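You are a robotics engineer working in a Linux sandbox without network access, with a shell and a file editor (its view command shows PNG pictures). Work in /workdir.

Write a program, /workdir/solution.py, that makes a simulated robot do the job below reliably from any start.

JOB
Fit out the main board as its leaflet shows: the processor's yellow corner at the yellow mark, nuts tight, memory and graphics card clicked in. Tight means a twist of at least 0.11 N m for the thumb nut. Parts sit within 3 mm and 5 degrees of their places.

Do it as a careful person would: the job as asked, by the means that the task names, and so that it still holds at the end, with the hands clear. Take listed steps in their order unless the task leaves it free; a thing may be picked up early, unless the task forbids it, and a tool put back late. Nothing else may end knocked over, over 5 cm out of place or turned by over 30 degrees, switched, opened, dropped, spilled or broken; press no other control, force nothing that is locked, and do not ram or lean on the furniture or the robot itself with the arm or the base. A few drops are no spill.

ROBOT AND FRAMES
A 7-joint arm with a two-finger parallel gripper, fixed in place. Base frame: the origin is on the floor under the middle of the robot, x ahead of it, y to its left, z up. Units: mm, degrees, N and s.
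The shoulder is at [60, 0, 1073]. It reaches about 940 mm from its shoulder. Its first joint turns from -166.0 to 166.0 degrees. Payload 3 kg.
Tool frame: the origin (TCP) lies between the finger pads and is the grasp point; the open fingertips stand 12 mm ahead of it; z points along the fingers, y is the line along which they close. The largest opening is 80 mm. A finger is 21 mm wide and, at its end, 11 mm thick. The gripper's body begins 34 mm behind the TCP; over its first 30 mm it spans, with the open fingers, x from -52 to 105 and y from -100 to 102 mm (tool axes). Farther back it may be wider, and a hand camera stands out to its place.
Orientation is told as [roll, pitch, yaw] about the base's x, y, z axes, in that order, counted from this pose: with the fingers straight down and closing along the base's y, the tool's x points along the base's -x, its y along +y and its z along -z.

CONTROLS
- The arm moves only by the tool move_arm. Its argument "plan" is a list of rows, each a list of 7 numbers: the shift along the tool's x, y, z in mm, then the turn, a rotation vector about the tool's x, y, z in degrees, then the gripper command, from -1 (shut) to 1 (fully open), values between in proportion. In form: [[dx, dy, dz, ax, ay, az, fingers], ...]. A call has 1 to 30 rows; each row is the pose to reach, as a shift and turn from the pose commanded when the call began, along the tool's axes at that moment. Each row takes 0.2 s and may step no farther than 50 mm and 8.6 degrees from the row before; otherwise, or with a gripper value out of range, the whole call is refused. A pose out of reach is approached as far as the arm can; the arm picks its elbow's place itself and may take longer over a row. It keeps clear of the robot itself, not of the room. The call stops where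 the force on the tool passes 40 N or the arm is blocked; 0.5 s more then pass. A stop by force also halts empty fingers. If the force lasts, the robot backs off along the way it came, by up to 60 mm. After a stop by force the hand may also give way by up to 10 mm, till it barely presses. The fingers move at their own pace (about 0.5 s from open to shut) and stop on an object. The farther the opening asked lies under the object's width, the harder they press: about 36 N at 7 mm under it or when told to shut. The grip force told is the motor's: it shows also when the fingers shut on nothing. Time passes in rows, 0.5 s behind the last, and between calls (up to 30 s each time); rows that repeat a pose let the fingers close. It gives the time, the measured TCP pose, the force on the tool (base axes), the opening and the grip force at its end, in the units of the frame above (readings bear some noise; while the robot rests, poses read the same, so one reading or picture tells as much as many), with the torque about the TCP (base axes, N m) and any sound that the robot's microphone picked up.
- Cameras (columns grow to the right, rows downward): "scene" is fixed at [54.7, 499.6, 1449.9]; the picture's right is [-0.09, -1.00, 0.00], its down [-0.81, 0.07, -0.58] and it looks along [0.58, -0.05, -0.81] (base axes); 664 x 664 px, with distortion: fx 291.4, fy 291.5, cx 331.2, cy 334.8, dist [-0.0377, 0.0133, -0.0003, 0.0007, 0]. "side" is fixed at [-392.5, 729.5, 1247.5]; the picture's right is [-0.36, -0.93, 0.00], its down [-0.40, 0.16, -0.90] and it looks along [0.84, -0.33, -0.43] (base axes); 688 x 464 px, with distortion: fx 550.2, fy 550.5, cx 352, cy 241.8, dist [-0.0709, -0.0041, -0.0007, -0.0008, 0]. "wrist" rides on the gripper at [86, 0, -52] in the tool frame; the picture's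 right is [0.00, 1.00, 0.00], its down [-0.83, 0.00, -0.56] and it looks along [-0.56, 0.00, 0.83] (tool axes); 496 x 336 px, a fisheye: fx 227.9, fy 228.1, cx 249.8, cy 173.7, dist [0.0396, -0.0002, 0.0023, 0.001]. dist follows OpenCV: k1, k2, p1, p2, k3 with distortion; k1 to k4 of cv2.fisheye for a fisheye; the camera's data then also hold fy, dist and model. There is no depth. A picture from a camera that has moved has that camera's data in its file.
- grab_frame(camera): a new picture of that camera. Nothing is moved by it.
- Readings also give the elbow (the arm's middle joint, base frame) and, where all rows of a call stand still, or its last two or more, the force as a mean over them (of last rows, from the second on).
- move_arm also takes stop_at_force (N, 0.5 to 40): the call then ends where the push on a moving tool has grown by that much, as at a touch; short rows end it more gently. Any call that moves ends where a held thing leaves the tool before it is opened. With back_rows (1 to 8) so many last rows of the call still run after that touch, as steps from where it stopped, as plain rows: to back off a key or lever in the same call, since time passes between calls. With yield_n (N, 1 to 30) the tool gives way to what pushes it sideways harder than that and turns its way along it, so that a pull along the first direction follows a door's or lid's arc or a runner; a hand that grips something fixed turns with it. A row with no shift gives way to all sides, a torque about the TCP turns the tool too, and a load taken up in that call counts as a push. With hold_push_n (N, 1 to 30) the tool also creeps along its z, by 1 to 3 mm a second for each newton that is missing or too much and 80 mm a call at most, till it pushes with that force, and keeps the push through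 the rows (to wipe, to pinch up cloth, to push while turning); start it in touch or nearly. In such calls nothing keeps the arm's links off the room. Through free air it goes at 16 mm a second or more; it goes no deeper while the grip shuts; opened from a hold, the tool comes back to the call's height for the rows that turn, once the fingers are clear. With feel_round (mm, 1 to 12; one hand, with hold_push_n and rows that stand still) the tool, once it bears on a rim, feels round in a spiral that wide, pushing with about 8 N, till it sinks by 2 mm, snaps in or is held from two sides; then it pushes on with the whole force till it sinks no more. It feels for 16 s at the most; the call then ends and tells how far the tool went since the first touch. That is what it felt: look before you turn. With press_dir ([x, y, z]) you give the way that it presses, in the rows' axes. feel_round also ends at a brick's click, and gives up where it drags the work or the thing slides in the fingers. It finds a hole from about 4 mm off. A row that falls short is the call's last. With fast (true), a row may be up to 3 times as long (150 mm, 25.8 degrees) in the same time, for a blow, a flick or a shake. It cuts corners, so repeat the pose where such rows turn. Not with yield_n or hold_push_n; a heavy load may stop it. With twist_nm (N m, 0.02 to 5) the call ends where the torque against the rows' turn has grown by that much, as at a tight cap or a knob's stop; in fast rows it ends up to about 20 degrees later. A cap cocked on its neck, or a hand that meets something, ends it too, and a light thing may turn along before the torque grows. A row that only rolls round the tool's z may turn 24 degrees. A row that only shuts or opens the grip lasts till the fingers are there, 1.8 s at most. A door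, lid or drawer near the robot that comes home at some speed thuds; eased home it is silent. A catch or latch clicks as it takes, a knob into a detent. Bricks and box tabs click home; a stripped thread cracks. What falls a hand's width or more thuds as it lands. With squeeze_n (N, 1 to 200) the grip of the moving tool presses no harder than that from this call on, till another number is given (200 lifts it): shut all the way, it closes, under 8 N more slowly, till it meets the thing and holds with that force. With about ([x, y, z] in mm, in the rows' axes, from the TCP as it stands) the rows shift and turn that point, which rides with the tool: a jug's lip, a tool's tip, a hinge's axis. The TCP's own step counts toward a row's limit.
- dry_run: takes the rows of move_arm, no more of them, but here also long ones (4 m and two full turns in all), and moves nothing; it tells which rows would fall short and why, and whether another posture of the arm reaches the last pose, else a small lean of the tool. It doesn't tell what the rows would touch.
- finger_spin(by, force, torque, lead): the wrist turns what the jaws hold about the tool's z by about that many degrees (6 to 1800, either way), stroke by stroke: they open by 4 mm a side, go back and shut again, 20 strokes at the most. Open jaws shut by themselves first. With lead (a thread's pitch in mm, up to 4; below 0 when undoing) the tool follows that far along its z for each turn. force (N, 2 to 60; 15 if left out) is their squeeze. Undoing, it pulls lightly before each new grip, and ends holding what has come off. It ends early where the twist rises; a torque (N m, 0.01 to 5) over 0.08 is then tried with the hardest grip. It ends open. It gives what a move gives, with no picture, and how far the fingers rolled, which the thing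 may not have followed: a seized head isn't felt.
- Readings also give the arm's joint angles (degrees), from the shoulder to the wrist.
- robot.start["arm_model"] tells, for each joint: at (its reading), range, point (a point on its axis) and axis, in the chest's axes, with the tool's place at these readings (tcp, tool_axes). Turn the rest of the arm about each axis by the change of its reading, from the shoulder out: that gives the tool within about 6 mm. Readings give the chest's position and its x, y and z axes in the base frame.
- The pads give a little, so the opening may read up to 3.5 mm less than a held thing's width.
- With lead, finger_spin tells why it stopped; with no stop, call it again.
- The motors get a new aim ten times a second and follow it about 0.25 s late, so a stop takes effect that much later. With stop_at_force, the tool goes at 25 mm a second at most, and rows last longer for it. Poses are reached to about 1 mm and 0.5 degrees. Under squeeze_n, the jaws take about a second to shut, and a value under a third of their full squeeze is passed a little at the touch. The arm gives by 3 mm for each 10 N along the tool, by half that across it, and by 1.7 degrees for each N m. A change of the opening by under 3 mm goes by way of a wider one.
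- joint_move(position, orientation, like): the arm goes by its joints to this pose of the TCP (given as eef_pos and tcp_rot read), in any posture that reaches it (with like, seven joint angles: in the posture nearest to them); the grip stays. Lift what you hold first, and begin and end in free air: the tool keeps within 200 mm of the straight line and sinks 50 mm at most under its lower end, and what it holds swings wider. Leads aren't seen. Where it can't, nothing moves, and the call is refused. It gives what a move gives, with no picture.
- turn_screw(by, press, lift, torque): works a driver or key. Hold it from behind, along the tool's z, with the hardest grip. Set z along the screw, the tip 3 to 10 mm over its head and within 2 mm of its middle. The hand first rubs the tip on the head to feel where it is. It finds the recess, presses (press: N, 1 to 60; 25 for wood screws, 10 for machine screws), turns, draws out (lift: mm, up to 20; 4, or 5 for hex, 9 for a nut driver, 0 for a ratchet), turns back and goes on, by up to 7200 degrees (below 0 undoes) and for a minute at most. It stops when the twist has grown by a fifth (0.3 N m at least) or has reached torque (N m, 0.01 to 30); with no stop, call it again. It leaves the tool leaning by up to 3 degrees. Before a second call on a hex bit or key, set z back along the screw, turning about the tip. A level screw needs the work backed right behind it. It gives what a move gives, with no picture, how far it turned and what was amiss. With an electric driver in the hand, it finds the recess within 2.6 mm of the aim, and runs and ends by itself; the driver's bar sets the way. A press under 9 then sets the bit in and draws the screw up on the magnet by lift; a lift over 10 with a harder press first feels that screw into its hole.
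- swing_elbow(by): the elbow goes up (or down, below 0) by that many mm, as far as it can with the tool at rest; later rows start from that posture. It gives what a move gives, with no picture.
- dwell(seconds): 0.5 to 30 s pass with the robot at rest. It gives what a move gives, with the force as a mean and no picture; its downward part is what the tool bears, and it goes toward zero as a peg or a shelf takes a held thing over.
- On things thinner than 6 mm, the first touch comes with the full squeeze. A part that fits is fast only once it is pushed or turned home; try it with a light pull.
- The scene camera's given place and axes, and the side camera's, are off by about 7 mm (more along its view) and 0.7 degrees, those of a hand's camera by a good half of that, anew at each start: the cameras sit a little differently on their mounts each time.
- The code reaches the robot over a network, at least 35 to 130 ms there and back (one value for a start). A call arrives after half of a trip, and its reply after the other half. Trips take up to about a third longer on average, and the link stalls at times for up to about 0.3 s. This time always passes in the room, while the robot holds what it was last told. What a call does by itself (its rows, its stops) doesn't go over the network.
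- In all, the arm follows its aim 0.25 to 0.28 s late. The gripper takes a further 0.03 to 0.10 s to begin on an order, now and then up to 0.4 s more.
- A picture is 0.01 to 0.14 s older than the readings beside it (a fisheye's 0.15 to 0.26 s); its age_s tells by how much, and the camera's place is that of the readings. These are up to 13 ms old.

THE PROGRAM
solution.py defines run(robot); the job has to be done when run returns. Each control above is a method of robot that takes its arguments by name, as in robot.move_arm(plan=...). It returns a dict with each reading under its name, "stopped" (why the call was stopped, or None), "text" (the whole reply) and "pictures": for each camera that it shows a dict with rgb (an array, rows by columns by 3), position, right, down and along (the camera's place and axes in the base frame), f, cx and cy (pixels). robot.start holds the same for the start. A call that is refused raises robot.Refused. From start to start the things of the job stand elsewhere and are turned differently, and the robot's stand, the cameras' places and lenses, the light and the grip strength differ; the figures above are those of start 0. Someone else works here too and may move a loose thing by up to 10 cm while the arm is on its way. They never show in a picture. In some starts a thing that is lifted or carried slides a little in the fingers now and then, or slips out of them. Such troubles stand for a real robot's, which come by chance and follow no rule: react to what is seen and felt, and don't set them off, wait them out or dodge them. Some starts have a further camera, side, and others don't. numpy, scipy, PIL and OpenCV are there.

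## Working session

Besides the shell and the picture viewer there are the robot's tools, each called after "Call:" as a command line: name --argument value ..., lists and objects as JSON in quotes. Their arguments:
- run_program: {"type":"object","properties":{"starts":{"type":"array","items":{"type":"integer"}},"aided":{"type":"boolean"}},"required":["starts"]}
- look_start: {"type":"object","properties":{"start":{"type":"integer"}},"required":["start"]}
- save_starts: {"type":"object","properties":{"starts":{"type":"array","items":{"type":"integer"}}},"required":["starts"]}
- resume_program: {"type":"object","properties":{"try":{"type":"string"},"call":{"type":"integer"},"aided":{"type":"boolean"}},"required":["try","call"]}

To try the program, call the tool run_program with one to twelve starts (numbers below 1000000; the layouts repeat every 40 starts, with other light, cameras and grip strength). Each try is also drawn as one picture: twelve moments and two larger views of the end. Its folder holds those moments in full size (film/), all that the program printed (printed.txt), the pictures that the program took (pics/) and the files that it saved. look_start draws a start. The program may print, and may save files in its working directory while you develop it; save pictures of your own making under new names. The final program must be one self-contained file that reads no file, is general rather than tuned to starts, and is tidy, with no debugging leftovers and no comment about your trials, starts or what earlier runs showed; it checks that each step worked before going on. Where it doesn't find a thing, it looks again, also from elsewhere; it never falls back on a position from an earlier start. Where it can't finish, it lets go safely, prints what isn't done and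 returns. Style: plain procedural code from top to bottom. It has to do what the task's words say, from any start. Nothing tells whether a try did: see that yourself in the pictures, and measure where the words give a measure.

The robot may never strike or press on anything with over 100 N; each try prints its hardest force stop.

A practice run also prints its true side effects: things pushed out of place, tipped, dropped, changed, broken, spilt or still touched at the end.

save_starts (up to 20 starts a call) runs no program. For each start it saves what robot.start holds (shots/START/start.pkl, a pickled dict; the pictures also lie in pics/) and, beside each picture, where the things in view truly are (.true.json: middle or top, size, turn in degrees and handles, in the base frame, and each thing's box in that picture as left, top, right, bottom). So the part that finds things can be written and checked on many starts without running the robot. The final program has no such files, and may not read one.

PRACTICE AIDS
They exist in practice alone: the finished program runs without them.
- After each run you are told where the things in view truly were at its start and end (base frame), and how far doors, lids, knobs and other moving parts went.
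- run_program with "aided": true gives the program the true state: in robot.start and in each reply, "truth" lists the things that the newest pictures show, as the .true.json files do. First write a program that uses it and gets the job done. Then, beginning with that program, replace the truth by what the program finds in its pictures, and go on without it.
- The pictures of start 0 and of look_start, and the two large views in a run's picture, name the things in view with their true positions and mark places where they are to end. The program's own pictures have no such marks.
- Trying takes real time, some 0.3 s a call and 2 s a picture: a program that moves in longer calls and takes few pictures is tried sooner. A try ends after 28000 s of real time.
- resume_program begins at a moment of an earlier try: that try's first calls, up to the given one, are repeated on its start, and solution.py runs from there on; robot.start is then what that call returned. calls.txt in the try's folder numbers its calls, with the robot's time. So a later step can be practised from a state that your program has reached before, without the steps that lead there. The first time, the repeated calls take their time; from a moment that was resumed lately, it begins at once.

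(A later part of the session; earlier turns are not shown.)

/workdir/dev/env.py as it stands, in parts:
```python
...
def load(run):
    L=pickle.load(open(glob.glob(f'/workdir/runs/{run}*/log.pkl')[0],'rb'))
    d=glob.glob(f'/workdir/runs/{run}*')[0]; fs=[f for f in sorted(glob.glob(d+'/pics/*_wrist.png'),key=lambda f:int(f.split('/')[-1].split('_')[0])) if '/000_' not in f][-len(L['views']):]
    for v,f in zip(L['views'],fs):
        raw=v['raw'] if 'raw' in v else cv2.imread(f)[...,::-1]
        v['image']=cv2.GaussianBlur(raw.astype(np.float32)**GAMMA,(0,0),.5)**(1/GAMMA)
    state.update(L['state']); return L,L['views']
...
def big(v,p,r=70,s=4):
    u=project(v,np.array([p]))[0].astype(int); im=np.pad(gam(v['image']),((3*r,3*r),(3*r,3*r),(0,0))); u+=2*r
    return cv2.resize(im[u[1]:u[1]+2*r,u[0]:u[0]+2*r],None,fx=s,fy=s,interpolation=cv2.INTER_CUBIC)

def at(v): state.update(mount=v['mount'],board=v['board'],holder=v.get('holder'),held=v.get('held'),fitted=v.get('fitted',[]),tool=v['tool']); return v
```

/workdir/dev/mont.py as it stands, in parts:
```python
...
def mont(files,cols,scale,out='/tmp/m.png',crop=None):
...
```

```bash
cd /workdir && cat src/40_motion.py src/50_find.py
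```

```text
# ---------------------------------------------------------------- moving the arm

SHOULDER = np.array([60.0, 0.0, 1073.0])
STRETCH = 700.0  # farthest place of the wrist from the shoulder that is used
CLEAR_Z = 830.0  # low things that the job does not use end under this height

state = {}


class Trouble(Exception):
    """A step did not work."""


def note(reply):
    """Keeps a reply's readings."""
    pose = np.eye(4)
    pose[:3, :3] = Rotation.from_euler("xyz", reply["tcp_rot"], degrees=True).as_matrix() @ DOWNWARD[:3, :3]
    pose[:3, 3] = reply["eef_pos"]
    state.update(reply=reply, tool=pose, width=reply["width"])
    return reply


def begin(robot):
    note(robot.start)
    told = make_view(robot.start["pictures"]["wrist"])["told"]
    state.update(robot=robot, aim=state["tool"], fingers=state["width"] / 40 - 1, mount=inverse(state["tool"]) @ told,
                 loose=[], fitted=[], held=None, surveyed=False)


def send(poses, **options):
    """One call of move_arm through these poses. Tells whether it ran to its end."""
    steps = [inverse(state["aim"]) @ pose for pose in poses]
    plan = [[*map(float, step[:3, 3]), *map(float, turn_of(step)), float(state["fingers"])] for step in steps]
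    reply = note(state["robot"].move_arm(plan=plan, **options))
    ended = reply["stopped"] is None and "out of reach" not in reply["text"]
    state["aim"] = poses[-1] if ended else state["tool"]
    return ended


def bearing(place):
    """The direction from the shoulder to a place."""
    return np.degrees(np.arctan2(place[1] - SHOULDER[1], place[0] - SHOULDER[0]))


def wrist_roll(pose):
    """The last joint's angle at a pose, about; of the two ways round, the one nearer the joint's middle."""
    return wrap(bearing(pose[:3, 3]) - yaw_of(pose) + 45) - 45


def overreach(pose):
    """By how much a tool pose lies beyond the arm's stretch; below 0 within it."""
    flange = carry(pose, (0, 0, -207)) - SHOULDER
    along = flange @ pose[:3, 2]
    return np.hypot(along, np.linalg.norm(flange - along * pose[:3, 2]) - 88) - STRETCH


def path(start, goal, step):
    """Poses on the straight way between two poses, rolling the way that the wrist allows."""
    roll = wrap(yaw_of(goal) - yaw_of(start))
    expected = state["reply"]["joint angles"][6] + wrap(bearing(goal[:3, 3]) - bearing(start[:3, 3])) - roll
    if abs(roll) > 25:
        roll += 360 * round((expected - wrist_roll(goal)) / 360)
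    lean = turn_of(inverse(spin(z=roll) @ start) @ goal)
    way = goal[:3, 3] - start[:3, 3]
    count = max(1, int(np.ceil(max(np.linalg.norm(way) / step, (abs(roll) + np.linalg.norm(lean)) / 8.3))))
    poses = []
    for share in np.arange(1, count + 1) / count:
        poses.append(spin(z=roll * share) @ start @ frame(turn=lean * share))
        poses[-1][:3, 3] = start[:3, 3] + way * share
    return poses


def follow(poses, **options):
    """Takes the tool through the poses. Tells whether it got to the last."""
    return all(send(poses[first:first + 20], **options) for first in range(0, len(poses), 20))


def move(goal, step=45.0, rest=0, **options):
    return follow(path(state["aim"], goal, step) + [goal] * rest, **options)


def go(goal, **options):
    """A move through free air."""
    if not move(goal, **options):
        raise Trouble("the arm was stopped on its way")


def raised(pose, height):
    return shift(z=height) @ pose


def at_height(pose, z):
    return raised(pose, z - pose[2, 3])


def travel(goal, rest=2):
    """Up, across above the things on the way, and down to the goal."""
    start, points, things = state["aim"], hand_points(state["width"]), obstacles()
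    floor = CLEAR_Z if state["surveyed"] else CLEAR_Z + 50
    for rise in range(0, 200, 15):
        ends = [raised(pose, max(floor + rise - carry(pose, points)[:, 2].min(), 0)) for pose in (start, goal)]
        across = path(*ends, 45)
        if room_along(path(*ends, 25), state["width"], things) > 14:
            break
    if not follow(path(start, ends[0], 30) + across + path(ends[1], goal, 30) + [goal] * rest):
        raise Trouble("the arm was stopped on its way")


def settle(goal, within=0.4):
    """Brings the tool exactly to a nearby pose: small strokes work the joints' friction off."""
    if gap(state["aim"], goal)[0] > 20 or gap(state["aim"], goal)[1] > 8:
        go(goal, step=20)
    for _ in range(5):
        if not send([raised(goal, 0.2 * (row % 2)) for row in range(7)]):
            raise Trouble("the arm was stopped on its way")
        error = state["tool"][:3, 3] - goal[:3, 3]
        turn_error = turn_of(inverse(goal) @ state["tool"])
        if np.linalg.norm(error * (1, 1, 0.6)) < within and np.linalg.norm(turn_error) < within:
            return
        state["aim"] = shift(*(0.6 * error)) @ state["aim"] @ frame(turn=0.6 * turn_error)


def set_fingers(opening, **options):
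    """Opens or shuts the fingers to so many mm."""
    state["fingers"] = float(np.clip(opening / 40 - 1, -1, 1))
    send([state["aim"]] * 2, **options)


def snap():
    """A wrist picture; the tool must have come to rest."""
    picture = state["robot"].grab_frame(camera="wrist")["pictures"]["wrist"]
    return make_view(picture, state["tool"], state["width"])


def viewpoint(target, distance, yaw, dip):
    """The tool pose at which the camera looks at a target along a yaw, dip degrees below level."""
    camera_dip = np.degrees(np.arcsin(state["mount"][2, 2]))
    pose = spin(z=yaw) @ spin(y=dip - camera_dip) @ DOWNWARD
    pose[:3, 3] = np.array(target) - carry(pose @ state["mount"], (0, 0, distance))
    return pose


def within_reach(pose):
    """The pose, drawn level toward the shoulder as far as the arm's stretch asks."""
    while overreach(pose) > 0:
        pose = shift(*(5 * unit((SHOULDER - pose[:3, 3]) * (1, 1, 0)))) @ pose
    return pose


def look(target, distance, yaw, dip):
    """Goes to a viewpoint, no lower than is safe, and takes a picture."""
    pose, points, things = within_reach(viewpoint(target, distance, yaw, dip)), hand_points(state["width"]), obstacles()
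    floor = CLEAR_Z if state["surveyed"] else CLEAR_Z + 50
    while carry(pose, points)[:, 2].min() < floor or clearance(carry(pose, points), things) < 15:
        pose = within_reach(raised(pose, 5))
    travel(pose)
    return snap()


# ---------------------------------------------------------------- finding the things

def rough_places(mix, least, size, z):
    """Where a large coloured thing may lie: first by the fixed camera, then by sweeping the wrist camera."""
    middle = np.array([SHOULDER[0] + 300, 0, z])
    scene = make_view(state["robot"].grab_frame(camera="scene")["pictures"]["scene"])
    near = [place for place in patches(scene, middle, 950, mix, least, size)
            if 250 < np.linalg.norm((place - SHOULDER)[:2]) < 950]
    yield from near[:2]
    for yaw in (45, 0, 90, -45):
        spot = carry(shift(*SHOULDER[:2]) @ spin(z=yaw), (620, 0, z))
        yield from patches(look(spot, 400, yaw, 75), spot, 350, mix, least, size, 1)


def board_in_sight(eye):
    """The board's outline, less what the fitted parts and the held one hide."""
    things = fitted_things()
    if state["held"]:
        things.append((state["tool"] @ state["held"]["pose"], PARTS[state["held"]["kind"]]["boxes"]))
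    rows = BOARD
    for pose, boxes in things:
        to_part = inverse(pose) @ state["board"]
        rows = rows[~hidden_by(carry(to_part, eye), carry(to_part, rows[:, :3]), boxes)]
    return rows


def spot_board(view, near):
    """The board's pose in one picture, and the share of its outline that shows there."""
    found = None, 0.0
    for place in patches(view, near, 230, GREEN, 0.15, 170, 1):
        for span, step in ((24, 4), (65, 5)):
            if found[1] < 0.5:
                guesses = search(BOARD, level_poses(place, span, step, range(0, 360, 3)), view, 2.5)
                found = best_fit(board_in_sight, guesses, [view], (8, 8, 8, 0, 0, 5))
    return found


def find_board():
    """Finds the main board from above."""
    for place in rough_places(GREEN, 0.15, 170, BOARD_Z):
        for yaw in (0, 40):
            view = look(place, 290, bearing(place) + yaw, 80)
            pose, share = spot_board(view, place)
            if share > 0.4:
                return pose, view
    raise Trouble("the main board was not found")


def calibrate():
    """Finds the board and, by seeing it from all sides, the camera's true place on the hand."""
    told = state["mount"]
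    for _ in range(3):
        board, view = find_board()
        views = [view] + [look(board[:3, 3], distance, bearing(board[:3, 3]) + yaw, dip)
                          for yaw, distance, dip in ((-70, 200, 58), (0, 220, 40), (75, 200, 62), (150, 200, 72))]
        board, _ = fit(BOARD, board, views, (8, 8, 8, 0, 0, 2), (14, 11, 8, 6, 4, 3, 2, 2), (5, 5, 5, 1, 1, 1))
        debug("calibrated", P(board), state["mount"][:3, 3])
        if min(fit(BOARD, board, [view], (0.2, 0.2, 0.2, 0, 0, 0), (2,))[1] for view in views) > 0.45:
            state["board"] = board
            return
        state["mount"] = told
    raise Trouble("the camera could not be calibrated on the main board")


def see_board(view):
    """Brings the board's pose up to date from a picture. Tells whether it lay about where it was before."""
    board, share = fit(board_in_sight, state["board"], [view], (3, 3, 0.1, 0, 0, 1), (8, 5, 3, 2, 2))
    debug("board", D(inverse(state["board"]) @ board), round(share, 2))
    if share > 0.4:
        state["board"] = board
    return share > 0.4


def check_board():
    """Looks at the board from above, and searches for it if it has been moved."""
    place = state["board"][:3, 3]
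    if not see_board(look(place, 240, bearing(place), 70)):
        state["board"] = at_height(find_board()[0], place[2])
        place = state["board"][:3, 3]
        if not see_board(look(place, 220, bearing(place) + 60, 65)):
            raise Trouble("the main board was not found")


def find_holder():
    """Finds the parts holder from above; returns the picture."""
    for place in rough_places(PINK, 0.2, 240, HOLDER_Z):
        for turn in (0, -50):
            view = look(place, 330, bearing(place) + turn, 75)
            for middle in patches(view, place, 250, PINK, 0.2, 240, 1):
                yaws = bearing(middle) - 90 + np.arange(-60, 61, 2)
                guesses = search(HOLDER, level_poses(middle, 70, 5, yaws), view, 4)
                holder, share = best_fit(HOLDER, guesses, [view], (8, 8, 0.1, 0, 0, 4))
                debug("holder", P(holder), round(share, 2))
                if share > 0.35:
                    state["holder"] = holder
                    return view
    raise Trouble("the parts holder was not found")


def sightings(kind, views, middle, span, count):
    """The poses, with their shares, at which parts of a kind show round a place; the last view gives the hints."""
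    part, view = PARTS[kind], views[-1]
    spot, mix, least, size = part["spot"]
    eye = camera_of(view)[:3, 3]
    found = []
    for patch in patches(view, middle, span, mix, least, size, count):
        guesses = []
        for turn, height, yaw_step in part["rests"]:
            rest = turn @ shift(*-np.array(spot))
            rise = height + carry(turn, spot)[2]
            places = [eye + (patch - eye) * (z + rise - eye[2]) / (patch[2] - eye[2]) for z in (HOLDER_Z, TABLE_Z)]
            place = places[ground_under(places[0]) == TABLE_Z]
            poses = level_poses(place, 0.4 * size, max(size / 12, 2), range(0, 360, yaw_step), rest)
            guesses += search(part["outline"], poses, view, 1.5, 1 if len(part["rests"]) > 1 else 3)
        found.append(best_fit(part["outline"], guesses, views, part["slack"]))
    return sorted(found, key=lambda sighting: -sighting[1])


def remember(kind, pose, share):
    """Notes a loose part, unless it is a fitted one or known better already."""
    known = [part for part in state["loose"] if part["kind"] == kind]
    same = [part for part in known if gap(part["pose"], pose)[0] < 14]
    fitted = [state["board"] @ place for other, place in state["fitted"] if other == kind]
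    if share < 0.45 or any(gap(place, pose)[0] < 14 for place in fitted):
        return
    if not same:
        state["loose"].append({"kind": kind, "pose": pose, "share": share})
    elif share > same[0]["share"]:
        same[0].update(pose=pose, share=share)


def forget(part):
    state["loose"] = [other for other in state["loose"] if other is not part]


def wanted(kind):
    """How many parts of a kind are still to be fitted."""
    return sum(other == kind for other, _ in STEPS) - sum(other == kind for other, _ in state["fitted"])


def survey(needed=None):
    """Looks the holder and its surroundings over for the loose parts, from more places while some are missing."""
    state["surveyed"], state["loose"] = False, []
    view = find_holder()
    spots = [(-90, -80, 40), (40, -60, -50), (-120, 40, -40), (150, 100, 30), (200, -100, 0), (-250, -100, 0),
             (0, 200, 0), (400, 0, 0)]
    kinds = [kind for kind in PARTS if wanted(kind)]
    middle = carry(state["holder"], (0, 0, 20))
    for index, (x, y, turn) in enumerate(spots):
        for kind in kinds:
            for pose, share in sightings(kind, [view], middle, 270, wanted(kind) + 4):
                remember(kind, pose, share)
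        sure = [part["kind"] for part in state["loose"] if part["share"] > 0.55]
        if index >= 2 and all(sure.count(kind) >= wanted(kind) for kind in ([needed] if needed else kinds)):
            break
        middle = carry(state["holder"], (x, y, 20))
        view = look(middle, 230, bearing(middle) + turn, 66)
    ranked = sorted(state["loose"], key=lambda part: -part["share"])
    debug("survey", *["\n   %s %s %.2f" % (p["kind"], P(p["pose"]), p["share"]) for p in ranked])
    state["loose"] = [part for kind in kinds for part in [p for p in ranked if p["kind"] == kind][:wanted(kind)]]
    state["surveyed"] = True
```

```bash
cd /workdir && cat src/60_handle.py dev/tail_common.py dev/t_all.py dev/env.py dev/layouts.py
```

```text
# ---------------------------------------------------------------- picking up

def grip(x, y, z, yaw, pitch=0.0):
    """The tool in a part's frame: its fingertips' middle at a place, its fingers pointing down the part's z."""
    return shift(x, y, z) @ spin(z=yaw) @ spin(y=pitch) @ DOWNWARD @ shift(z=-12)


def backed(pose, distance):
    return pose @ shift(z=-distance)


def strain(pose):
    """A cost for tool poses at or beyond the arm's limits."""
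    return 10 * max(overreach(pose), 0) + 3 * max(abs(wrist_roll(pose) + 45) - 150, 0)


def grips(kind, pose):
    """The ways to hold a part, each with a cost."""
    if kind == "processor":
        return [(0, grip(0, 0, -1.5, yaw)) for yaw in (0, 90, 180, 270)]
    if kind == "water block":
        return [(abs(pitch) / 3, grip(0, 0, -3 + abs(pitch) / 4, yaw, pitch))
                for yaw in (0, 90, 180, 270) for pitch in (0, -15, 15)]
    if kind == "thumb nut":
        return [(abs(pitch) / 2, shift(z=13) @ spin(z=yaw) @ spin(y=pitch) @ DOWNWARD @ shift(z=-5 + abs(pitch) / 8))
                for yaw in range(0, 360, 15) for pitch in (0, -15, -30)]
    if kind == "memory stick":
        return [(cost, grip(0, 0, 5, yaw)) for cost, yaw in ((0, 90), (20, 270))]
    return [(cost, grip(x, 0, 24, yaw)) for cost, x, yaw in ((0, -8, 0), (20, 8, 180))]


def seats(kind, place, holding):
    """The part's possible frames on the board, the handiest for this grip first."""
    yaws = {"water block": (0, 180), "thumb nut": range(0, 360, 10)}.get(kind, (0,))
    tools = {yaw: state["board"] @ place @ spin(z=yaw) @ holding for yaw in yaws}
    return [place @ spin(z=yaw) for yaw in sorted(yaws, key=lambda y: strain(tools[y]) + abs(wrist_roll(tools[y]) + 30) / 30)]


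def plan_grasp(part, place):
    """The best grip for a loose part: its cost, the tool in the part's frame, and the opening on the way in."""
    kind, pose, things = part["kind"], part["pose"], obstacles(but=part)
    opening = PARTS[kind]["width"] + 12
    ranked = []
    for cost, holding in grips(kind, pose):
        tool = pose @ holding
        cost += strain(tool) + strain(backed(tool, 45)) + abs(wrist_roll(tool) + 20) / 30
        ranked.append((cost + strain(state["board"] @ seats(kind, place, holding)[0] @ holding), holding))
    best = np.inf, None
    for cost, holding in sorted(ranked, key=lambda option: option[0]):
        if cost < best[0]:
            room = room_along([backed(pose @ holding, back) for back in (0, 12, 30)], opening, things)
            best = min(best, (cost + 4 * max(7 - room, 0) + 60 * max(0.3 - room, 0), holding), key=lambda o: o[0])
    return (*best, opening)


def see_again(part, views):
    """Brings a loose part's pose up to date from close pictures. Tells by how much it changed."""
    kind, before = part["kind"], part["pose"]
    spot = carry(before, PARTS[kind]["spot"][0])
    found = [fit(PARTS[kind]["outline"], before, views, PARTS[kind]["slack"], (8, 5, 3, 2, 2))]
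    if found[0][1] < 0.65 or len(PARTS[kind]["rests"]) > 1:
        found += [(pose, share - 0.03) for pose, share in sightings(kind, views, spot, 20, 1)]
    pose, share = max(found, key=lambda sighting: sighting[1])
    debug("see", kind, P(pose), [round(f[1], 2) for f in found])
    if share < 0.45:
        forget(part)
        raise Trouble(f"the {kind} is no longer where it was seen")
    part.update(pose=pose, share=share)
    return gap(before, pose)


def see_held(view, slack=3.0):
    """Brings the held part's pose in the hand up to date from a picture."""
    held, tool = state["held"], view["tool"]
    outline, guess = PARTS[held["kind"]]["outline"], view["tool"] @ held["pose"]
    pose, share = fit(outline, guess, [view], (slack, 0.7, slack, 0.7, slack, 0.7), (10, 6, 4, 3, 2, 2), axes=tool)
    debug("held", D(inverse(tool) @ pose @ inverse(held["pose"])), round(share, 2))
    if share < 0.45:
        raise Trouble(f"the {held['kind']} is not seen in the hand")
    held["pose"] = inverse(tool) @ pose


def holds():
    """Tells whether the fingers stand as wide as the held part is."""
    return abs(state["width"] + 1 - PARTS[state["held"]["kind"]]["width"]) < 3


def pick_up(kind, place):
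    """Takes a loose part of this kind and lifts it clear."""
    if not any(part["kind"] == kind for part in state["loose"]):
        survey(kind)
    parts = [part for part in state["loose"] if part["kind"] == kind]
    if not parts:
        raise Trouble(f"no {kind} was found")
    part = min(parts, key=lambda part: plan_grasp(part, place)[0])
    _, holding, opening = plan_grasp(part, place)
    middle, yaw = part["pose"][:3, 3], yaw_of(part["pose"] @ holding)
    side = -60 if wrap(yaw - bearing(middle)) > 0 else 60
    views = [look(middle, 150, yaw + side, 52)]
    see_again(part, views)
    for _ in range(3):
        cost, holding, opening = plan_grasp(part, place)
        debug("grasp", kind, round(cost), D(holding))
        if cost > 150:
            raise Trouble(f"the {kind} cannot be reached where it lies")
        set_fingers(opening)
        travel(backed(part["pose"] @ holding, 45))
        views.append(snap())
        if np.less(see_again(part, views), (4, 8)).all():
            break
    tool = part["pose"] @ holding
    settle(backed(tool, 28), 1.0)
    if not move(backed(tool, 1), step=4, stop_at_force=6):
        go(backed(tool, 45))
        raise Trouble(f"the fingers met something on their way to the {kind}")
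    settle(tool, 0.5)
    set_fingers(0)
    forget(part)
    state["held"] = {"kind": kind, "pose": inverse(state["tool"]) @ part["pose"], "from": state["tool"]}
    brief("shut")
    if not holds():
        let_go()
        raise Trouble(f"the fingers missed the {kind}")
    go(raised(state["aim"], 35), step=6, rest=2)
    see_held(snap())


def let_go(distance=45):
    """Opens the fingers a little and draws them back."""
    state["held"] = None
    set_fingers(min(state["width"] + 10, 80))
    go(backed(state["aim"], distance), step=15, rest=2)


# ---------------------------------------------------------------- fitting

# For each part: the height over its seat from which it is aimed, and the height under which it has gone in.
ENTRY = {"processor": (5.5, 1.4), "water block": (15, 4), "thumb nut": (13.5, 9.2),
         "memory stick": (12, 3.5), "graphics card": (12, 6)}


def over(seat, height):
    """The tool's pose with the held part so high over its seat."""
    return raised(state["board"] @ seat, height) @ inverse(state["held"]["pose"])


def offset_from(seat):
    """The held part's frame, told from its seat."""
    return inverse(state["board"] @ seat) @ state["tool"] @ state["held"]["pose"]


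def aim_at(seat, height):
    """Holds the part exactly over its seat, by pictures that show both."""
    for _ in range(4):
        settle(over(seat, height), 0.3)
        view = snap()
        see_held(view, 1.0)
        if not see_board(view):
            raise Trouble("the main board is no longer where it was seen")
        debug("aim", D(offset_from(seat)))
        if np.linalg.norm(offset_from(seat)[:2, 3]) < 0.35:
            return


def set_in(place):
    """Carries the held part to its place and lowers it in. Returns the seat that it took."""
    kind = state["held"]["kind"]
    aim_height, inside = ENTRY[kind]
    for _ in range(3):
        seat = seats(kind, place, inverse(state["held"]["pose"]))[0]
        travel(over(seat, aim_height + 30))
        view = snap()
        see_held(view)
        if see_board(view):
            break
        check_board()
    for attempt in range(5):
        aim_at(seat, aim_height)
        move(over(seat, -3), step=1.2, stop_at_force=4)
        brief("down " + D(offset_from(seat)))
        if offset_from(seat)[2, 3] > inside:
            send([state["aim"]] * 6, hold_push_n=4, press_dir=list(map(float, -state["aim"][2, :3])))
            brief("lean " + D(offset_from(seat)))
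        if offset_from(seat)[2, 3] > inside and attempt:
            send([state["aim"]] * 3, hold_push_n=7, feel_round=1.5, press_dir=list(map(float, -state["aim"][2, :3])))
            brief("feel " + D(offset_from(seat)))
        if offset_from(seat)[2, 3] <= inside:
            return seat
        go(raised(state["aim"], aim_height - offset_from(seat)[2, 3]), step=3)
    raise Trouble(f"the {kind} does not go in")


def press_home(seat):
    """Pushes the held part down till its latch clicks."""
    for force in (12, 20, 28, 36):
        send([state["aim"]] * 8, hold_push_n=force)
        brief("press " + D(offset_from(seat)))


def tighten(seat):
    """Spins the nut down its stud till it is tight."""
    for _ in range(4):
        reply = note(state["robot"].finger_spin(by=1440, lead=1.0, force=20, torque=0.2))
        state["aim"], state["fingers"] = state["tool"], state["width"] / 40 - 1
        brief("spin " + D(offset_from(seat)))
        if reply["stopped"]:
            return


def install(kind, place):
    pick_up(kind, place)
    seat = set_in(place)
    if kind == "thumb nut":
        tighten(seat)
    elif kind in ("memory stick", "graphics card"):
        press_home(seat)
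    let_go()
    view = snap()
    see_board(view)
    pose, share = fit(PARTS[kind]["outline"], state["board"] @ seat, [view], (2, 2, 2, 1, 1, 1))
    debug("RESULT", kind, D(inverse(state["board"] @ seat) @ pose), round(share, 2))
    state["fitted"].append((kind, seat))


# ======== development hooks
import pickle, time, traceback, glob, os
np.set_printoptions(suppress=True, precision=2, linewidth=200)
_print = print
_out = open("log.txt", "w", buffering=1)
def print(*a, **k): _print(*a, file=_out)
debug = print
LOG = {"views": [], "marks": {}, "calls": 0}
_snap = snap
def snap():
    v = _snap()
    import inspect
    v["tag"] = "/".join(f.function for f in inspect.stack()[1:5][::-1]); v["n"] = len(LOG["views"]); v["time"] = state["reply"]["time"]
    LOG["views"].append(dict(v, image=None, mount=state["mount"], board=state.get("board"), holder=state.get("holder"), held=dict(state["held"]) if state["held"] else None, fitted=list(state["fitted"])))
    print("  #%d t=%.0f"%(v["n"],v["time"]))
    return v
class Counted:
    def __init__(s, r): s.r = r; s.start = r.start; s.Refused = r.Refused
    def __getattr__(s, n):
        f = getattr(s.r, n)
        def g(*a, **k):
            LOG["calls"] += 1
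            return f(*a, **k)
        return g
def plain(): return {k: v for k, v in state.items() if k not in ("robot",)}
def mark(name):
    import copy
    LOG["marks"][name] = (LOG["calls"], copy.deepcopy({k: (v if k != "reply" else {a: b for a, b in v.items() if a != "pictures"}) for k, v in plain().items()}))
    print("MARK", name, "call", LOG["calls"], "t", state["reply"]["time"])
def restore(robot, run, name):
    L = pickle.load(open(glob.glob(f"/workdir/runs/{run}*/log.pkl")[0], "rb"))
    LOG["calls"], s = L["marks"][name]
    state.update(s); state["robot"] = Counted(robot)
def dump():
    LOG["state"] = {k: v for k, v in plain().items() if k != "reply"}
    pickle.dump(LOG, open("log.pkl", "wb"))
def P(T):
    return "(%.2f %.2f %.2f | yaw %.2f tilt %.2f)" % (*T[:3, 3], yaw_of(T), tilt_of(T))
def D(T): return "(%.2f %.2f %.2f | %.2f %.2f %.2f)" % (*T[:3, 3], *turn_of(T))
def brief(t=""):
    r = state["reply"]
    skip = ('stopped','text','time','eef_pos','tcp_rot','contact_force','mean force','moment','width','gripper_force','joint angles','elbow','chest position','chest axes','pictures','truth','stopped in row',"joints allow a turn about the tool's z of",'arm_model')
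    print(t, "t", r["time"], "F", r.get("mean force", r["contact_force"]), "M", r["moment"], "w", r["width"], r["gripper_force"], "|", (r["stopped"] or "")[:100], {k: str(v)[:200] for k, v in r.items() if k not in skip and not k.startswith('stopped')} or "")
def truth(name):
    out = {}
    for cam in ("scene", "side"):
        for t in state["robot"].grab_frame(camera=cam)["truth"]:
            if t["name"] == name: out[tuple(t["centre"])] = shift(*t["centre"]) @ spin(z=t["yaw"])
    return list(out.values())
def run(robot):
    try: trial(robot)
    except Exception: traceback.print_exc(file=_out); _print("EXC", traceback.format_exc()[-300:])
    finally: dump()
def trial(robot):
    begin(Counted(robot)); t0=time.time()
    calibrate(); survey()
    for kind,place in STEPS:
        print("=====",kind,"real",round(time.time()-t0)); install(kind,place)
    check_board(); print("real",round(time.time()-t0))
import sys,pickle,time,glob,warnings; sys.path.insert(0,'/workdir/dev'); warnings.simplefilter('ignore')
for f in sorted(glob.glob('/workdir/src/*.py')): exec(compile(open(f).read(),f,'exec'))
from mont import mont
debug=brief=print
def D(T): return '(%.2f %.2f %.2f | %.2f %.2f %.2f)' % (*T[:3, 3], *turn_of(T))
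state.update(loose=[],fitted=[],held=None)
from lib import grid
np.set_printoptions(suppress=True,precision=2,linewidth=200)
def load(run):
    L=pickle.load(open(glob.glob(f'/workdir/runs/{run}*/log.pkl')[0],'rb'))
    d=glob.glob(f'/workdir/runs/{run}*')[0]; fs=[f for f in sorted(glob.glob(d+'/pics/*_wrist.png'),key=lambda f:int(f.split('/')[-1].split('_')[0])) if '/000_' not in f][-len(L['views']):]
    for v,f in zip(L['views'],fs):
        raw=v['raw'] if 'raw' in v else cv2.imread(f)[...,::-1]
        v['image']=cv2.GaussianBlur(raw.astype(np.float32)**GAMMA,(0,0),.5)**(1/GAMMA)
    state.update(L['state']); return L,L['views']
def P(T): return "(%.2f %.2f %.2f | yaw %.2f tilt %.2f)" % (*T[:3, 3], yaw_of(T), tilt_of(T))
def gam(im): return (255*(np.clip(im,0,255)/255)**0.75*1.1).clip(0,255).astype(np.uint8)[...,::-1].copy()
def ortho(vs,T,hx,hy,res,step=10):
    X,Y=np.meshgrid(np.arange(-hx,hx+1e-6,res),np.arange(hy,-hy-1e-6,-res))
    Q=carry(T,np.stack([X,Y,0*X],-1))
    A=np.array([np.where(in_sight(v,Q)[...,None],colours_at(v,project(v,Q)),np.nan) for v in vs])
    return grid(gam(np.nan_to_num(np.nanmedian(A,axis=0))),hx,hy,res,step)
def overlay(v,items,scale=3,pad=25,full=False):
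    im=cv2.resize(gam(v['image']),None,fx=scale,fy=scale,interpolation=cv2.INTER_CUBIC); allp=[]
    for o,T in items:
        eye=carry(inverse(T),camera_of(v)[:3,3]); r=o(eye) if callable(o) else o
        r=r[(unit(eye-r[:,:3])*r[:,9:12]).sum(1)>.12]; r=r[in_sight(v,carry(T,r[:,:3]))]
        u=(project(v,carry(T,r[:,:3]))+.5)*scale-.5; allp.append(u)
        for q in u: cv2.circle(im,tuple(int(round(x*8)) for x in q),9,(255,0,255),-1,cv2.LINE_AA,3)
    u=np.vstack(allp) if allp else []
    if len(u) and not full:
        a=np.maximum(u.min(0)-pad*scale,0).astype(int); b=(u.max(0)+pad*scale).astype(int); im=im[a[1]:b[1],a[0]:b[0]]
    return im
def refine(build,par,T,vs,slack,reach=(4,3,2,2,2),fixed=(),pslack=2.0,quiet=False):
    """joint fit of shape parameters (dict) and pose"""
    from scipy.optimize import least_squares
    keys=[k for k in par if k not in fixed]; fr=np.flatnonzero(slack)
    for rr in reach:
        ms=[];eyes=[]
        for v in vs:
            eye=carry(inverse(T),camera_of(v)[:3,3]); o=build(par); o=o(eye) if callable(o) else o
            ms.append(match_edges(v,np.c_[o,np.arange(len(o))],T,rr)); eyes.append(eye)
        w=np.concatenate([m['weight'] for m in ms]); n0=[len(o)]
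        def f(x):
            d=np.zeros(6); d[fr]=x[:len(fr)]; p=dict(par); p.update({k:par[k]+x[len(fr)+i] for i,k in enumerate(keys)})
            o=build(p); mm=[dict(m,rows=(o(e) if callable(o) else o)[m['rows'][:,15].astype(int)]) for m,e in zip(ms,eyes)]
            return misses(vs,mm,T@frame(d[:3],d[3:]),state['mount']),p,T@frame(d[:3],d[3:])
        n=len(fr)+len(keys); r=f(np.zeros(n))[0]
        def col(e):
            try: return (f(e*.002)[0]-r)/.002
            except IndexError: return -(f(-e*.002)[0]-r)/.002
        J=np.array([col(e) for e in np.eye(n)]).T; s=np.zeros(n)
        for sc in rr*np.array([.6,.4,.25,.2,.2]):
            t=w/(1+((r+J@s)/sc)**2)**2; H=J.T@(J*t[:,None])+np.diag(np.r_[1/np.array(slack,float)[fr]**2,np.full(len(keys),pslack**-2)]); s=-np.linalg.solve(H,J.T@(t*r))
        par={**par,**{k:par[k]+s[len(fr)+i] for i,k in enumerate(keys)}}; d=np.zeros(6); d[fr]=s[:len(fr)]; T=T@frame(d[:3],d[3:])
    sd=np.sqrt(np.diag(np.linalg.inv(H)))*.5; e=r+J@s
    if not quiet: print(P(T),'share %.2f'%np.mean(w*np.exp(-.5*(e/.7)**2)),' '.join(f'{k}={par[k]:.2f}({sd[len(fr)+i]:.2f})' for i,k in enumerate(keys)))
    return par,T
def big(v,p,r=70,s=4):
    u=project(v,np.array([p]))[0].astype(int); im=np.pad(gam(v['image']),((3*r,3*r),(3*r,3*r),(0,0))); u+=2*r
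    return cv2.resize(im[u[1]:u[1]+2*r,u[0]:u[0]+2*r],None,fx=s,fy=s,interpolation=cv2.INTER_CUBIC)

def at(v): state.update(mount=v['mount'],board=v['board'],holder=v.get('holder'),held=v.get('held'),fitted=v.get('fitted',[]),tool=v['tool']); return v
exec(open('/workdir/dev/env.py').read())
import json
def layout(i):
    th={}
    for c in ('scene','wrist','side'):
        for x in json.load(open(f'/workdir/shots/{i}/pics/000_{c}.true.json'))['things']: th[(x['name'],tuple(x['centre']))]=x
    T={}
    for (n,c),x in th.items(): T.setdefault(n,[]).append(shift(*c)@spin(z=x['yaw']))
    M=T['processor'][0]@shift(-59.5,120,-11)
    return T,M
```

```bash
cd /workdir && ls runs/ && grep -v '^  #' runs/016*/log.txt | cut -c1-260 | tail -n +100
```

```text
003_start0
004_start38
005_start0
006_start38
007_start0
008_start0
009_start0
010_start33
011_start33
012_start33
013_start33
014_start33
015_start33
016_start33
grasp thumb nut 0 (0.00 0.00 18.00 | 127.28 -127.28 -0.00)
see thumb nut (203.50 462.10 761.92 | yaw 0.01 tilt 0.03) [0.69, 0.66]
shut t 565.9 F [-0.06, 0.08, 0.25] M [0.03, 0.01, 0.02] w 14.3 41.0 |  
held (0.15 0.65 -0.65 | -0.06 -0.17 -0.00) 0.96
held (0.56 0.10 -0.44 | -0.02 0.19 -0.00) 0.86
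board (0.69 -1.05 -0.01 | 0.00 0.00 0.01) 0.89
held (0.10 -0.01 0.09 | -0.02 0.01 -0.00) 0.87
board (-0.01 0.14 -0.01 | 0.00 0.00 0.05) 0.84
aim (-0.50 -0.18 14.29 | -0.21 0.00 -0.18)
held (-0.06 -0.12 0.00 | 0.04 -0.01 0.00) 0.88
board (0.04 -0.18 -0.03 | 0.00 0.00 -0.06) 0.83
aim (0.10 0.22 13.52 | 0.00 -0.04 0.08)
down (-0.09 -0.32 5.02 | 0.00 0.06 0.08) t 592.6 F [-0.5, 0.3, -0.2] M [-0.03, 0.01, -0.01] w 14.3 40.4 | stopped in row 8: the force on the tool changed by as much as was asked; the commanded pose now lies 
spin (-0.62 0.01 4.22 | -0.29 -0.78 -170.12) t 652.2 F [-0.43, 0.33, 0.17] M [-0.03, 0.03, 0.03] w 24.7 0.1 |  {'fingers rolled': '1070.0', 'strokes': '7'}
spin (-0.71 0.29 2.73 | -1.58 0.31 -170.41) t 721.4 F [0.2, -0.16, -0.02] M [-0.01, 0.03, 0.01] w 24.7 0.2 |  {'fingers rolled': '1080.0', 'strokes': '7'}
spin (-0.41 -0.90 2.92 | -0.96 0.06 -170.62) t 787.6 F [-0.09, -0.11, -0.04] M [-0.01, 0.02, -0.02] w 23.7 0.1 |  {'fingers rolled': '900.0', 'strokes': '6'}
spin (0.23 0.21 3.82 | -1.14 0.35 -170.91) t 851.9 F [-0.23, -0.03, 0.29] M [0.03, 0.01, 0.0] w 24.8 0.1 |  {'fingers rolled': '900.0', 'strokes': '6'}
board (-0.30 0.60 -0.00 | 0.00 0.00 0.09) 0.72
RESULT thumb nut (0.05 -0.64 -0.61 | -0.12 -0.02 0.00) 0.88
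===== thumb nut real 486
see thumb nut (257.29 458.75 761.97 | yaw 0.00 tilt 0.01) [0.44, 0.71]
grasp thumb nut 0 (0.00 0.00 18.00 | 127.28 -127.28 -0.00)
see thumb nut (257.48 459.00 761.98 | yaw 0.01 tilt 0.02) [0.73, 0.7]
shut t 879.6 F [0.1, -0.1, 0.12] M [0.0, -0.02, 0.02] w 14.5 40.8 |  
held (0.40 -0.19 -0.34 | 0.05 -0.53 0.00) 0.9
held (-0.01 -0.04 -0.14 | -0.00 0.50 -0.00) 0.98
board (-0.64 -0.33 0.01 | 0.00 0.00 0.08) 0.84
held (-0.09 -0.00 -0.01 | 0.01 -0.01 -0.00) 0.95
board (0.21 0.06 0.01 | 0.00 0.00 -0.07) 0.8
aim (0.62 -0.12 13.26 | -0.08 -0.07 0.18)
held (-0.04 0.01 0.02 | 0.01 0.00 -0.00) 0.95
board (-0.06 0.08 0.02 | 0.00 0.00 0.02) 0.8
aim (-0.04 0.17 13.11 | -0.09 -0.08 -0.34)
down (0.35 -0.36 4.72 | 0.41 0.02 0.16) t 910.5 F [-0.6, -0.4, 0.7] M [0.01, -0.01, 0.02] w 14.5 41.3 | stopped in row 10: the force on the tool changed by as much as was asked; the commanded pose now lie 
spin (-0.60 -0.64 2.21 | -0.15 0.42 -170.34) t 969.9 F [0.03, -0.12, 0.24] M [-0.01, 0.04, 0.0] w 23.7 0.0 |  {'fingers rolled': '1070.0', 'strokes': '7'}
spin (-0.15 -0.98 -0.28 | -0.70 -0.23 -171.04) t 1038.7 F [-0.07, 0.08, 0.0] M [-0.02, 0.04, 0.0] w 24.8 0.0 |  {'fingers rolled': '1080.0', 'strokes': '7'}
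spin (-0.45 -1.18 0.12 | -0.47 0.70 -171.34) t 1105.7 F [-0.22, -0.28, 0.16] M [0.01, 0.0, 0.02] w 24.8 0.1 |  {'fingers rolled': '900.0', 'strokes': '6'}
spin (0.15 -0.42 0.21 | 0.53 0.28 -35.34) t 1154.5 F [0.19, 0.15, -0.06] M [0.0, -0.01, -0.01] w 24.0 0.0 | the twist at the wrist rose to the torque asked for {'fingers rolled': '401.0', 'strokes': '5'}
board (-0.58 -0.08 0.03 | 0.00 0.00 -0.20) 0.88
RESULT thumb nut (0.23 0.18 -0.32 | -0.07 0.03 0.00) 0.88
===== thumb nut real 642
see thumb nut (182.04 574.87 752.96 | yaw 0.00 tilt 0.01) [0.37, 0.67]
grasp thumb nut 0 (0.00 0.00 18.00 | 142.80 -109.58 0.00)
see thumb nut (181.72 574.96 752.80 | yaw 0.01 tilt 0.03) [0.73, 0.7]
shut t 1187.3 F [0.21, -0.11, 0.02] M [0.0, -0.04, -0.01] w 0.0 29.8 |  
Traceback (most recent call last):
  File "solution.py", line 1155, in run
    try: trial(robot)
         ~~~~~^^^^^^^
  File "solution.py", line 1162, in trial
    print("=====",kind,"real",round(time.time()-t0)); install(kind,place)
                                                      ~~~~~~~^^^^^^^^^^^^
  File "solution.py", line 1091, in install
    pick_up(kind, place)
    ~~~~~~~^^^^^^^^^^^^^
  File "solution.py", line 1003, in pick_up
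    raise Trouble(f"the fingers missed the {kind}")
<run_path>.Trouble: the fingers missed the thumb nut
```

```bash
cd /workdir && ls runs/016_start33 && head -c 1500 runs/016_start33/printed.txt; grep -n spin runs/016_start33/calls.txt | cut -c1-300; grep -v '^  #' runs/016*/log.txt | cut -c1-220 | sed -n '60,100p'
```

```text
calls.txt
film
film.png
log.pkl
log.txt
pics
printed.txt
solution.py
EXC                                      ~~~~~~~^^^^^^^^^^^^
  File "solution.py", line 1091, in install
    pick_up(kind, place)
    ~~~~~~~^^^^^^^^^^^^^
  File "solution.py", line 1003, in pick_up
    raise Trouble(f"the fingers missed the {kind}")
<run_path>.Trouble: the fingers missed the thumb nut

166:166 424.2 s finger_spin
167:167 492.1 s finger_spin
168:168 529.1 s finger_spin
202:202 652.2 s finger_spin
203:203 721.4 s finger_spin
204:204 787.6 s finger_spin
205:205 851.9 s finger_spin
238:238 969.9 s finger_spin
239:239 1038.7 s finger_spin
240:240 1105.7 s finger_spin
241:241 1154.5 s finger_spin
grasp water block 1 (0.00 0.00 9.00 | 127.28 -127.28 -0.00)
see water block (385.28 478.94 767.07 | yaw -46.30 tilt 0.13) [0.86]
shut t 254.0 F [-0.04, 0.0, 0.06] M [0.0, 0.01, -0.01] w 49.4 41.0 |  
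held (0.59 -0.61 -0.12 | 0.09 0.26 -0.11) 0.76
held (-0.05 -0.02 0.03 | -0.01 -0.05 0.02) 0.81
board (-0.20 0.27 0.02 | 0.00 0.00 -0.03) 0.81
held (-0.03 -0.00 0.02 | -0.01 0.05 -0.02) 0.8
board (-0.09 -0.29 0.02 | 0.00 0.00 0.09) 0.7
aim (0.83 -0.10 15.35 | -0.00 0.15 -0.29)
held (-0.00 0.01 0.01 | 0.01 0.00 -0.01) 0.79
board (-0.22 0.61 -0.03 | 0.00 0.00 0.05) 0.64
aim (-0.36 0.32 14.97 | -0.00 0.14 -0.33)
held (0.10 0.03 4.02 | 0.10 -0.23 -0.23) 0.7
board (0.17 -0.48 0.03 | 0.00 0.00 -0.10) 0.67
aim (-0.01 0.86 11.02 | 0.32 -0.37 0.19)
held (-0.05 -0.04 0.09 | -0.02 0.03 0.02) 0.83
board (0.20 -0.08 0.01 | 0.00 0.00 -0.01) 0.69
aim (0.00 0.60 14.52 | -0.00 0.16 -0.01)
down (-0.42 -0.69 0.22 | -0.00 0.16 -0.01) t 306.6 F [0.0, -0.3, -1.3] M [-0.03, -0.03, 0.02] w 49.4 40.9 | stopped in row 15: the force on the tool changed by as much as was asked; the commanded pose now lie 
board (-0.07 -0.14 0.00 | 0.00 0.00 -0.00) 0.54
RESULT water block (-0.11 -0.62 0.15 | 0.03 0.07 0.02) 0.9
===== thumb nut real 222
see thumb nut (234.30 433.37 761.94 | yaw 0.00 tilt 0.03) [0.42, 0.68]
grasp thumb nut 0 (0.00 0.00 18.00 | 127.28 -127.28 -0.00)
see thumb nut (234.62 433.70 761.96 | yaw 0.01 tilt 0.06) [0.69, 0.66]
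shut t 346.1 F [-0.33, -0.33, -0.02] M [0.04, -0.01, -0.01] w 14.2 41.3 |  
held (0.53 -0.88 -0.65 | 0.11 0.16 -0.00) 0.97
held (-0.02 -0.08 0.04 | -0.06 -0.19 -0.00) 0.99
board (-0.70 -0.01 0.00 | 0.00 0.00 0.05) 0.82
held (0.05 0.07 -0.02 | -0.05 0.02 -0.00) 0.85
board (0.07 0.32 0.01 | 0.00 0.00 0.09) 0.8
aim (-0.13 -0.28 13.08 | 0.07 0.12 0.12)
down (-0.17 -0.71 4.58 | 0.07 0.12 0.12) t 364.1 F [0.3, -0.1, 0.3] M [-0.03, 0.02, -0.01] w 14.2 41.4 | stopped in row 9: the force on the tool changed by as much as was asked; the commanded pose now lies 
spin (-0.37 1.64 3.39 | -1.17 0.10 -170.57) t 424.2 F [0.04, 0.0, -0.2] M [0.0, 0.0, 0.0] w 23.7 0.0 |  {'fingers rolled': '1070.0', 'strokes': '7'}
spin (-0.80 0.74 2.78 | -1.17 -0.04 -171.47) t 492.1 F [-0.01, 0.0, 0.07] M [0.01, 0.0, 0.0] w 24.9 0.1 |  {'fingers rolled': '1080.0', 'strokes': '7'}
spin (-0.97 -0.52 2.69 | -0.32 0.51 -89.98) t 529.1 F [-0.09, 0.04, 0.17] M [-0.01, 0.03, 0.01] w 24.2 0.1 | the twist at the wrist rose to the torque asked for {'fingers rolled': '272.0', 'strokes': '4'}
board (-0.26 -0.02 0.04 | 0.00 0.00 -0.17) 0.81
RESULT thumb nut (0.39 -0.18 -0.26 | 0.04 -0.03 0.00) 0.87
===== thumb nut real 331
see thumb nut (203.48 461.81 761.95 | yaw 0.00 tilt 0.01) [0.19, 0.63]
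grasp thumb nut 0 (0.00 0.00 18.00 | 127.28 -127.28 -0.00)
```

```bash
cd /workdir && head -60 runs/016_start33/log.txt | cut -c1-200; grep -h calibrated runs/01*/log.txt
```

```text
  #0 t=3
  #1 t=8
  #2 t=12
  #3 t=16
  #4 t=20
calibrated (562.80 262.13 767.60 | yaw 1.08 tilt 0.00) [ 80.03  -1.42 -43.  ]
  #5 t=25
holder (353.68 513.30 749.00 | yaw -46.26 tilt 0.00) 0.53
  #6 t=44
  #7 t=61
  #8 t=76
  #9 t=91
survey 
   thumb nut (233.93 433.06 762.03 | yaw 179.99 tilt 179.98) 0.95 
   memory stick (316.55 544.60 769.41 | yaw -46.22 tilt 0.01) 0.94 
   thumb nut (256.71 460.63 762.01 | yaw 180.00 tilt 180.00) 0.91 
   water block (384.50 478.37 766.80 | yaw -46.33 tilt 0.39) 0.89 
   processor (305.58 384.51 757.53 | yaw -46.51 tilt 0.22) 0.85 
   thumb nut (178.85 573.74 753.00 | yaw 180.00 tilt 179.98) 0.84 
   memory stick (282.47 581.46 769.25 | yaw -46.10 tilt 0.04) 0.84 
   graphics card (438.96 595.09 803.94 | yaw -46.55 tilt 0.18) 0.80 
   thumb nut (196.89 464.06 762.01 | yaw -180.00 tilt 179.99) 0.73 
   graphics card (450.48 829.40 796.65 | yaw 40.69 tilt 0.97) 0.58 
   graphics card (109.06 616.06 795.91 | yaw -44.48 tilt 0.02) 0.55 
   graphics card (393.50 780.11 795.73 | yaw -133.59 tilt 0.10) 0.48 
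   graphics card (647.92 358.85 795.89 | yaw 45.28 tilt 0.09) 0.48 
   graphics card (500.38 375.26 796.04 | yaw 1.25 tilt 0.16) 0.46
===== processor real 102
  #10 t=104
see processor (308.50 385.66 761.37 | yaw -46.27 tilt 0.29) [0.87]
grasp processor 1 (0.00 0.00 10.50 | 127.28 -127.28 -0.00)
  #11 t=109
see processor (308.32 385.87 760.48 | yaw -46.59 tilt 0.36) [0.81]
shut t 120.7 F [0.27, -0.19, 0.3] M [-0.02, 0.05, -0.02] w 38.7 41.5 |  
  #12 t=123
held (-0.14 0.12 -0.14 | 0.33 -0.32 -0.31) 0.77
  #13 t=126
held (1.74 0.29 -2.42 | 0.08 -4.82 -0.08) 0.75
board (-0.47 -0.01 -0.02 | 0.00 0.00 0.00) 0.79
  #14 t=138
held (0.00 0.09 -0.01 | 0.11 0.09 -0.09) 0.51
board (0.64 0.19 0.03 | 0.00 0.00 -0.06) 0.69
aim (-0.86 -0.68 6.00 | -0.11 -0.01 0.13)
  #15 t=148
held (-0.03 0.05 0.03 | 0.02 0.05 -0.02) 0.5
board (-0.16 0.00 0.02 | 0.00 0.00 0.09) 0.72
aim (-0.45 0.13 5.55 | -0.16 -0.12 0.08)
  #16 t=159
held (0.00 -0.01 0.02 | 0.00 0.05 -0.02) 0.5
board (-0.05 -0.10 0.03 | 0.00 0.00 -0.04) 0.72
aim (-0.37 0.15 5.39 | -0.01 -0.23 0.15)
  #17 t=163
held (-0.00 0.01 0.02 | 0.03 0.06 -0.04) 0.51
board (0.09 -0.01 0.03 | 0.00 0.00 -0.01) 0.72
aim (-0.30 0.15 5.24 | -0.06 0.05 0.28)
down (-0.09 -0.23 4.34 | 0.13 -0.05 0.38) t 164.8 F [-3.8, 0.2, 1.4] M [0.03, 0.01, 0.03] w 38.7 41.6 | stopped in row 4: the force on the tool changed by as much as was asked; the commanded pose now 
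lean (-0.03 -0.03 4.34 | 0.14 0.24 0.16) t 166.6 F [-9.76, -1.16, 3.59] M [0.07, 0.09, 0.11] w 38.7 41.7 |  
  #18 t=178
held (-0.01 0.00 0.01 | -0.01 0.06 -0.01) 0.51
board (0.06 0.22 0.02 | 0.00 0.00 -0.06) 0.68
calibrated (562.80 262.13 767.60 | yaw 1.08 tilt 0.00) [ 80.03  -1.42 -43.  ]
```

```bash
cd /workdir && sed -n 60,85p runs/016_start33/log.txt | cut -c1-200; cat > /tmp/a.py <<'E'
exec(open('/workdir/dev/env.py').read())
L,V=load('016')
ims=[]
for n in (12,13,14,17,19,20):
    v=at(V[n]); h=v['held']
    if h is None: continue
    ims.append(cv2.resize(big(v,(v['tool']@h['pose'])[:3,3],r=60,s=4),(440,440)))
mont(ims,3)
E
python3 /tmp/a.py; cat dev/mont.py
```

```text
board (0.06 0.22 0.02 | 0.00 0.00 -0.06) 0.68
aim (-0.34 -0.55 5.21 | -0.03 -0.04 0.25)
  #19 t=188
held (0.01 -0.03 0.01 | 0.02 0.06 -0.04) 0.51
board (0.08 0.00 0.02 | 0.00 0.00 0.01) 0.68
aim (-0.30 0.01 5.29 | -0.19 0.04 0.08)
down (-0.40 0.02 4.98 | -0.09 0.04 0.08) t 189.6 F [-1.1, -0.9, 1.0] M [0.01, -0.03, 0.0] w 38.7 41.2 | stopped in row 3: the force on the tool changed by as much as was asked; the commanded pose now 
lean (-0.18 -0.17 4.18 | 0.01 -0.16 0.19) t 191.5 F [-1.73, -1.06, 3.17] M [0.04, -0.01, -0.01] w 38.7 40.9 |  
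feel (-0.58 -0.65 2.87 | 0.21 0.04 1.28) t 208.5 F [0.96, -0.42, 6.43] M [0.06, 0.01, -0.09] w 38.7 40.8 |  {'the tool went since the first touch': '[-0.3, -0.5, -1.2]'}
  #20 t=220
held (-0.17 -0.30 0.90 | 0.11 0.39 -0.20) 0.59
board (-0.19 -0.48 0.02 | 0.00 0.00 0.10) 0.7
aim (-0.29 -0.45 4.26 | -0.47 0.05 -0.02)
  #21 t=224
held (-0.65 -0.14 0.88 | -0.05 1.33 0.02) 0.78
board (0.36 0.19 0.01 | 0.00 0.00 0.03) 0.71
aim (-0.20 -0.00 4.66 | -1.40 -0.09 -0.05)
down (-0.40 0.35 0.74 | -0.50 -0.10 0.05) t 225.9 F [0.9, -1.1, 0.7] M [0.01, -0.01, 0.0] w 38.7 40.7 | stopped in row 6: the force on the tool changed by as much as was asked; the commanded pose now 
  #22 t=229
board (0.19 0.02 -0.02 | 0.00 0.00 -0.10) 0.8
RESULT processor (-0.05 0.28 0.15 | 0.03 -0.15 -0.20) 0.78
===== water block real 181
  #23 t=232
see water block (385.30 478.80 767.07 | yaw -46.34 tilt 0.09) [0.83]
grasp water block 1 (0.00 0.00 9.00 | 127.28 -127.28 -0.00)
  #24 t=236
import sys,cv2,numpy as np
def mont(files,cols,scale,out='/tmp/m.png',crop=None):
    ims=[]
    for f in files:
        im=cv2.imread(f) if isinstance(f,str) else f
        if crop: im=im[crop[1]:crop[3],crop[0]:crop[2]]
        im=cv2.resize(im,None,fx=scale,fy=scale,interpolation=cv2.INTER_CUBIC if scale>=1 else cv2.INTER_AREA)
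        if isinstance(f,str): cv2.putText(im,f.split('/')[-1][:-4],(4,14),0,0.5,(0,255,255),1)
        ims.append(im)
    H=max(i.shape[0] for i in ims);W=max(i.shape[1] for i in ims)
    ims=[np.pad(i,((0,H-i.shape[0]),(0,W-i.shape[1]),(0,0))) for i in ims]
    while len(ims)%cols: ims.append(ims[0]*0)
    cv2.imwrite(out,np.vstack([np.hstack(ims[i:i+cols]) for i in range(0,len(ims),cols)]))
if __name__=='__main__':
    mont(sys.argv[3:],int(sys.argv[1]),float(sys.argv[2]))Traceback (most recent call last):
  File "/tmp/a.py", line 8, in <module>
    mont(ims,3)
    ~~~~^^^^^^^
TypeError: mont() missing 1 required positional argument: 'scale'
```

View /tmp/m.png

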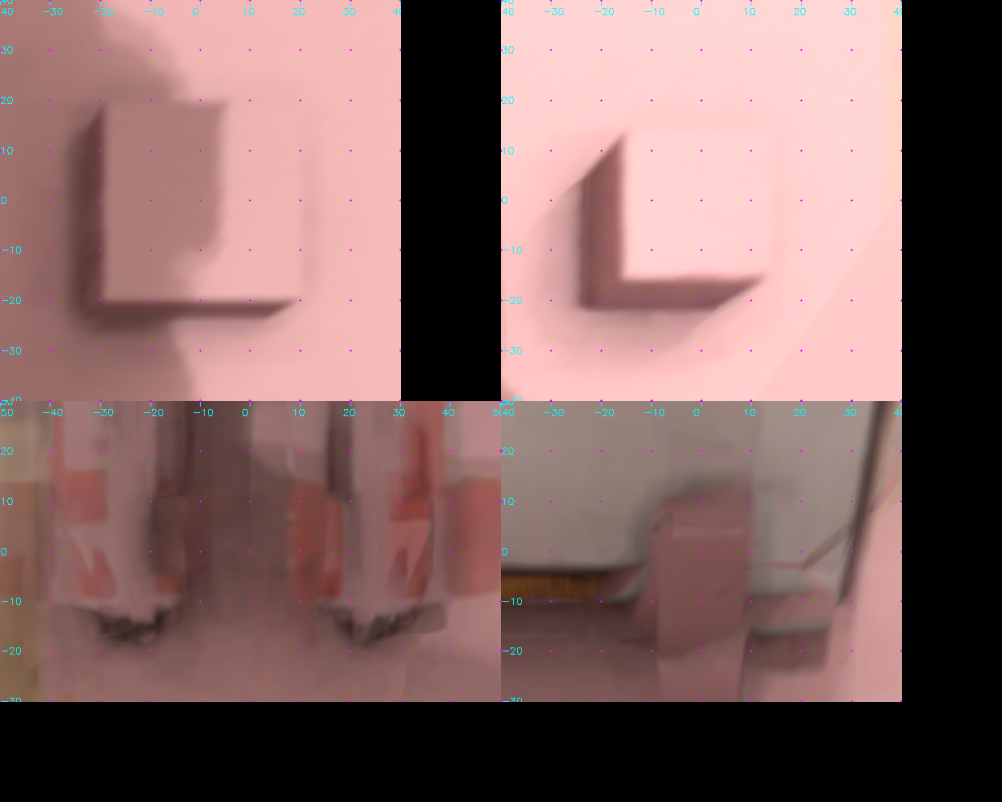

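```bash
cd /workdir && sed -i 's/mont(ims,3)/mont(ims,3,0.8)/' /tmp/a.py && python3 /tmp/a.py
```

```text
(no output)
```

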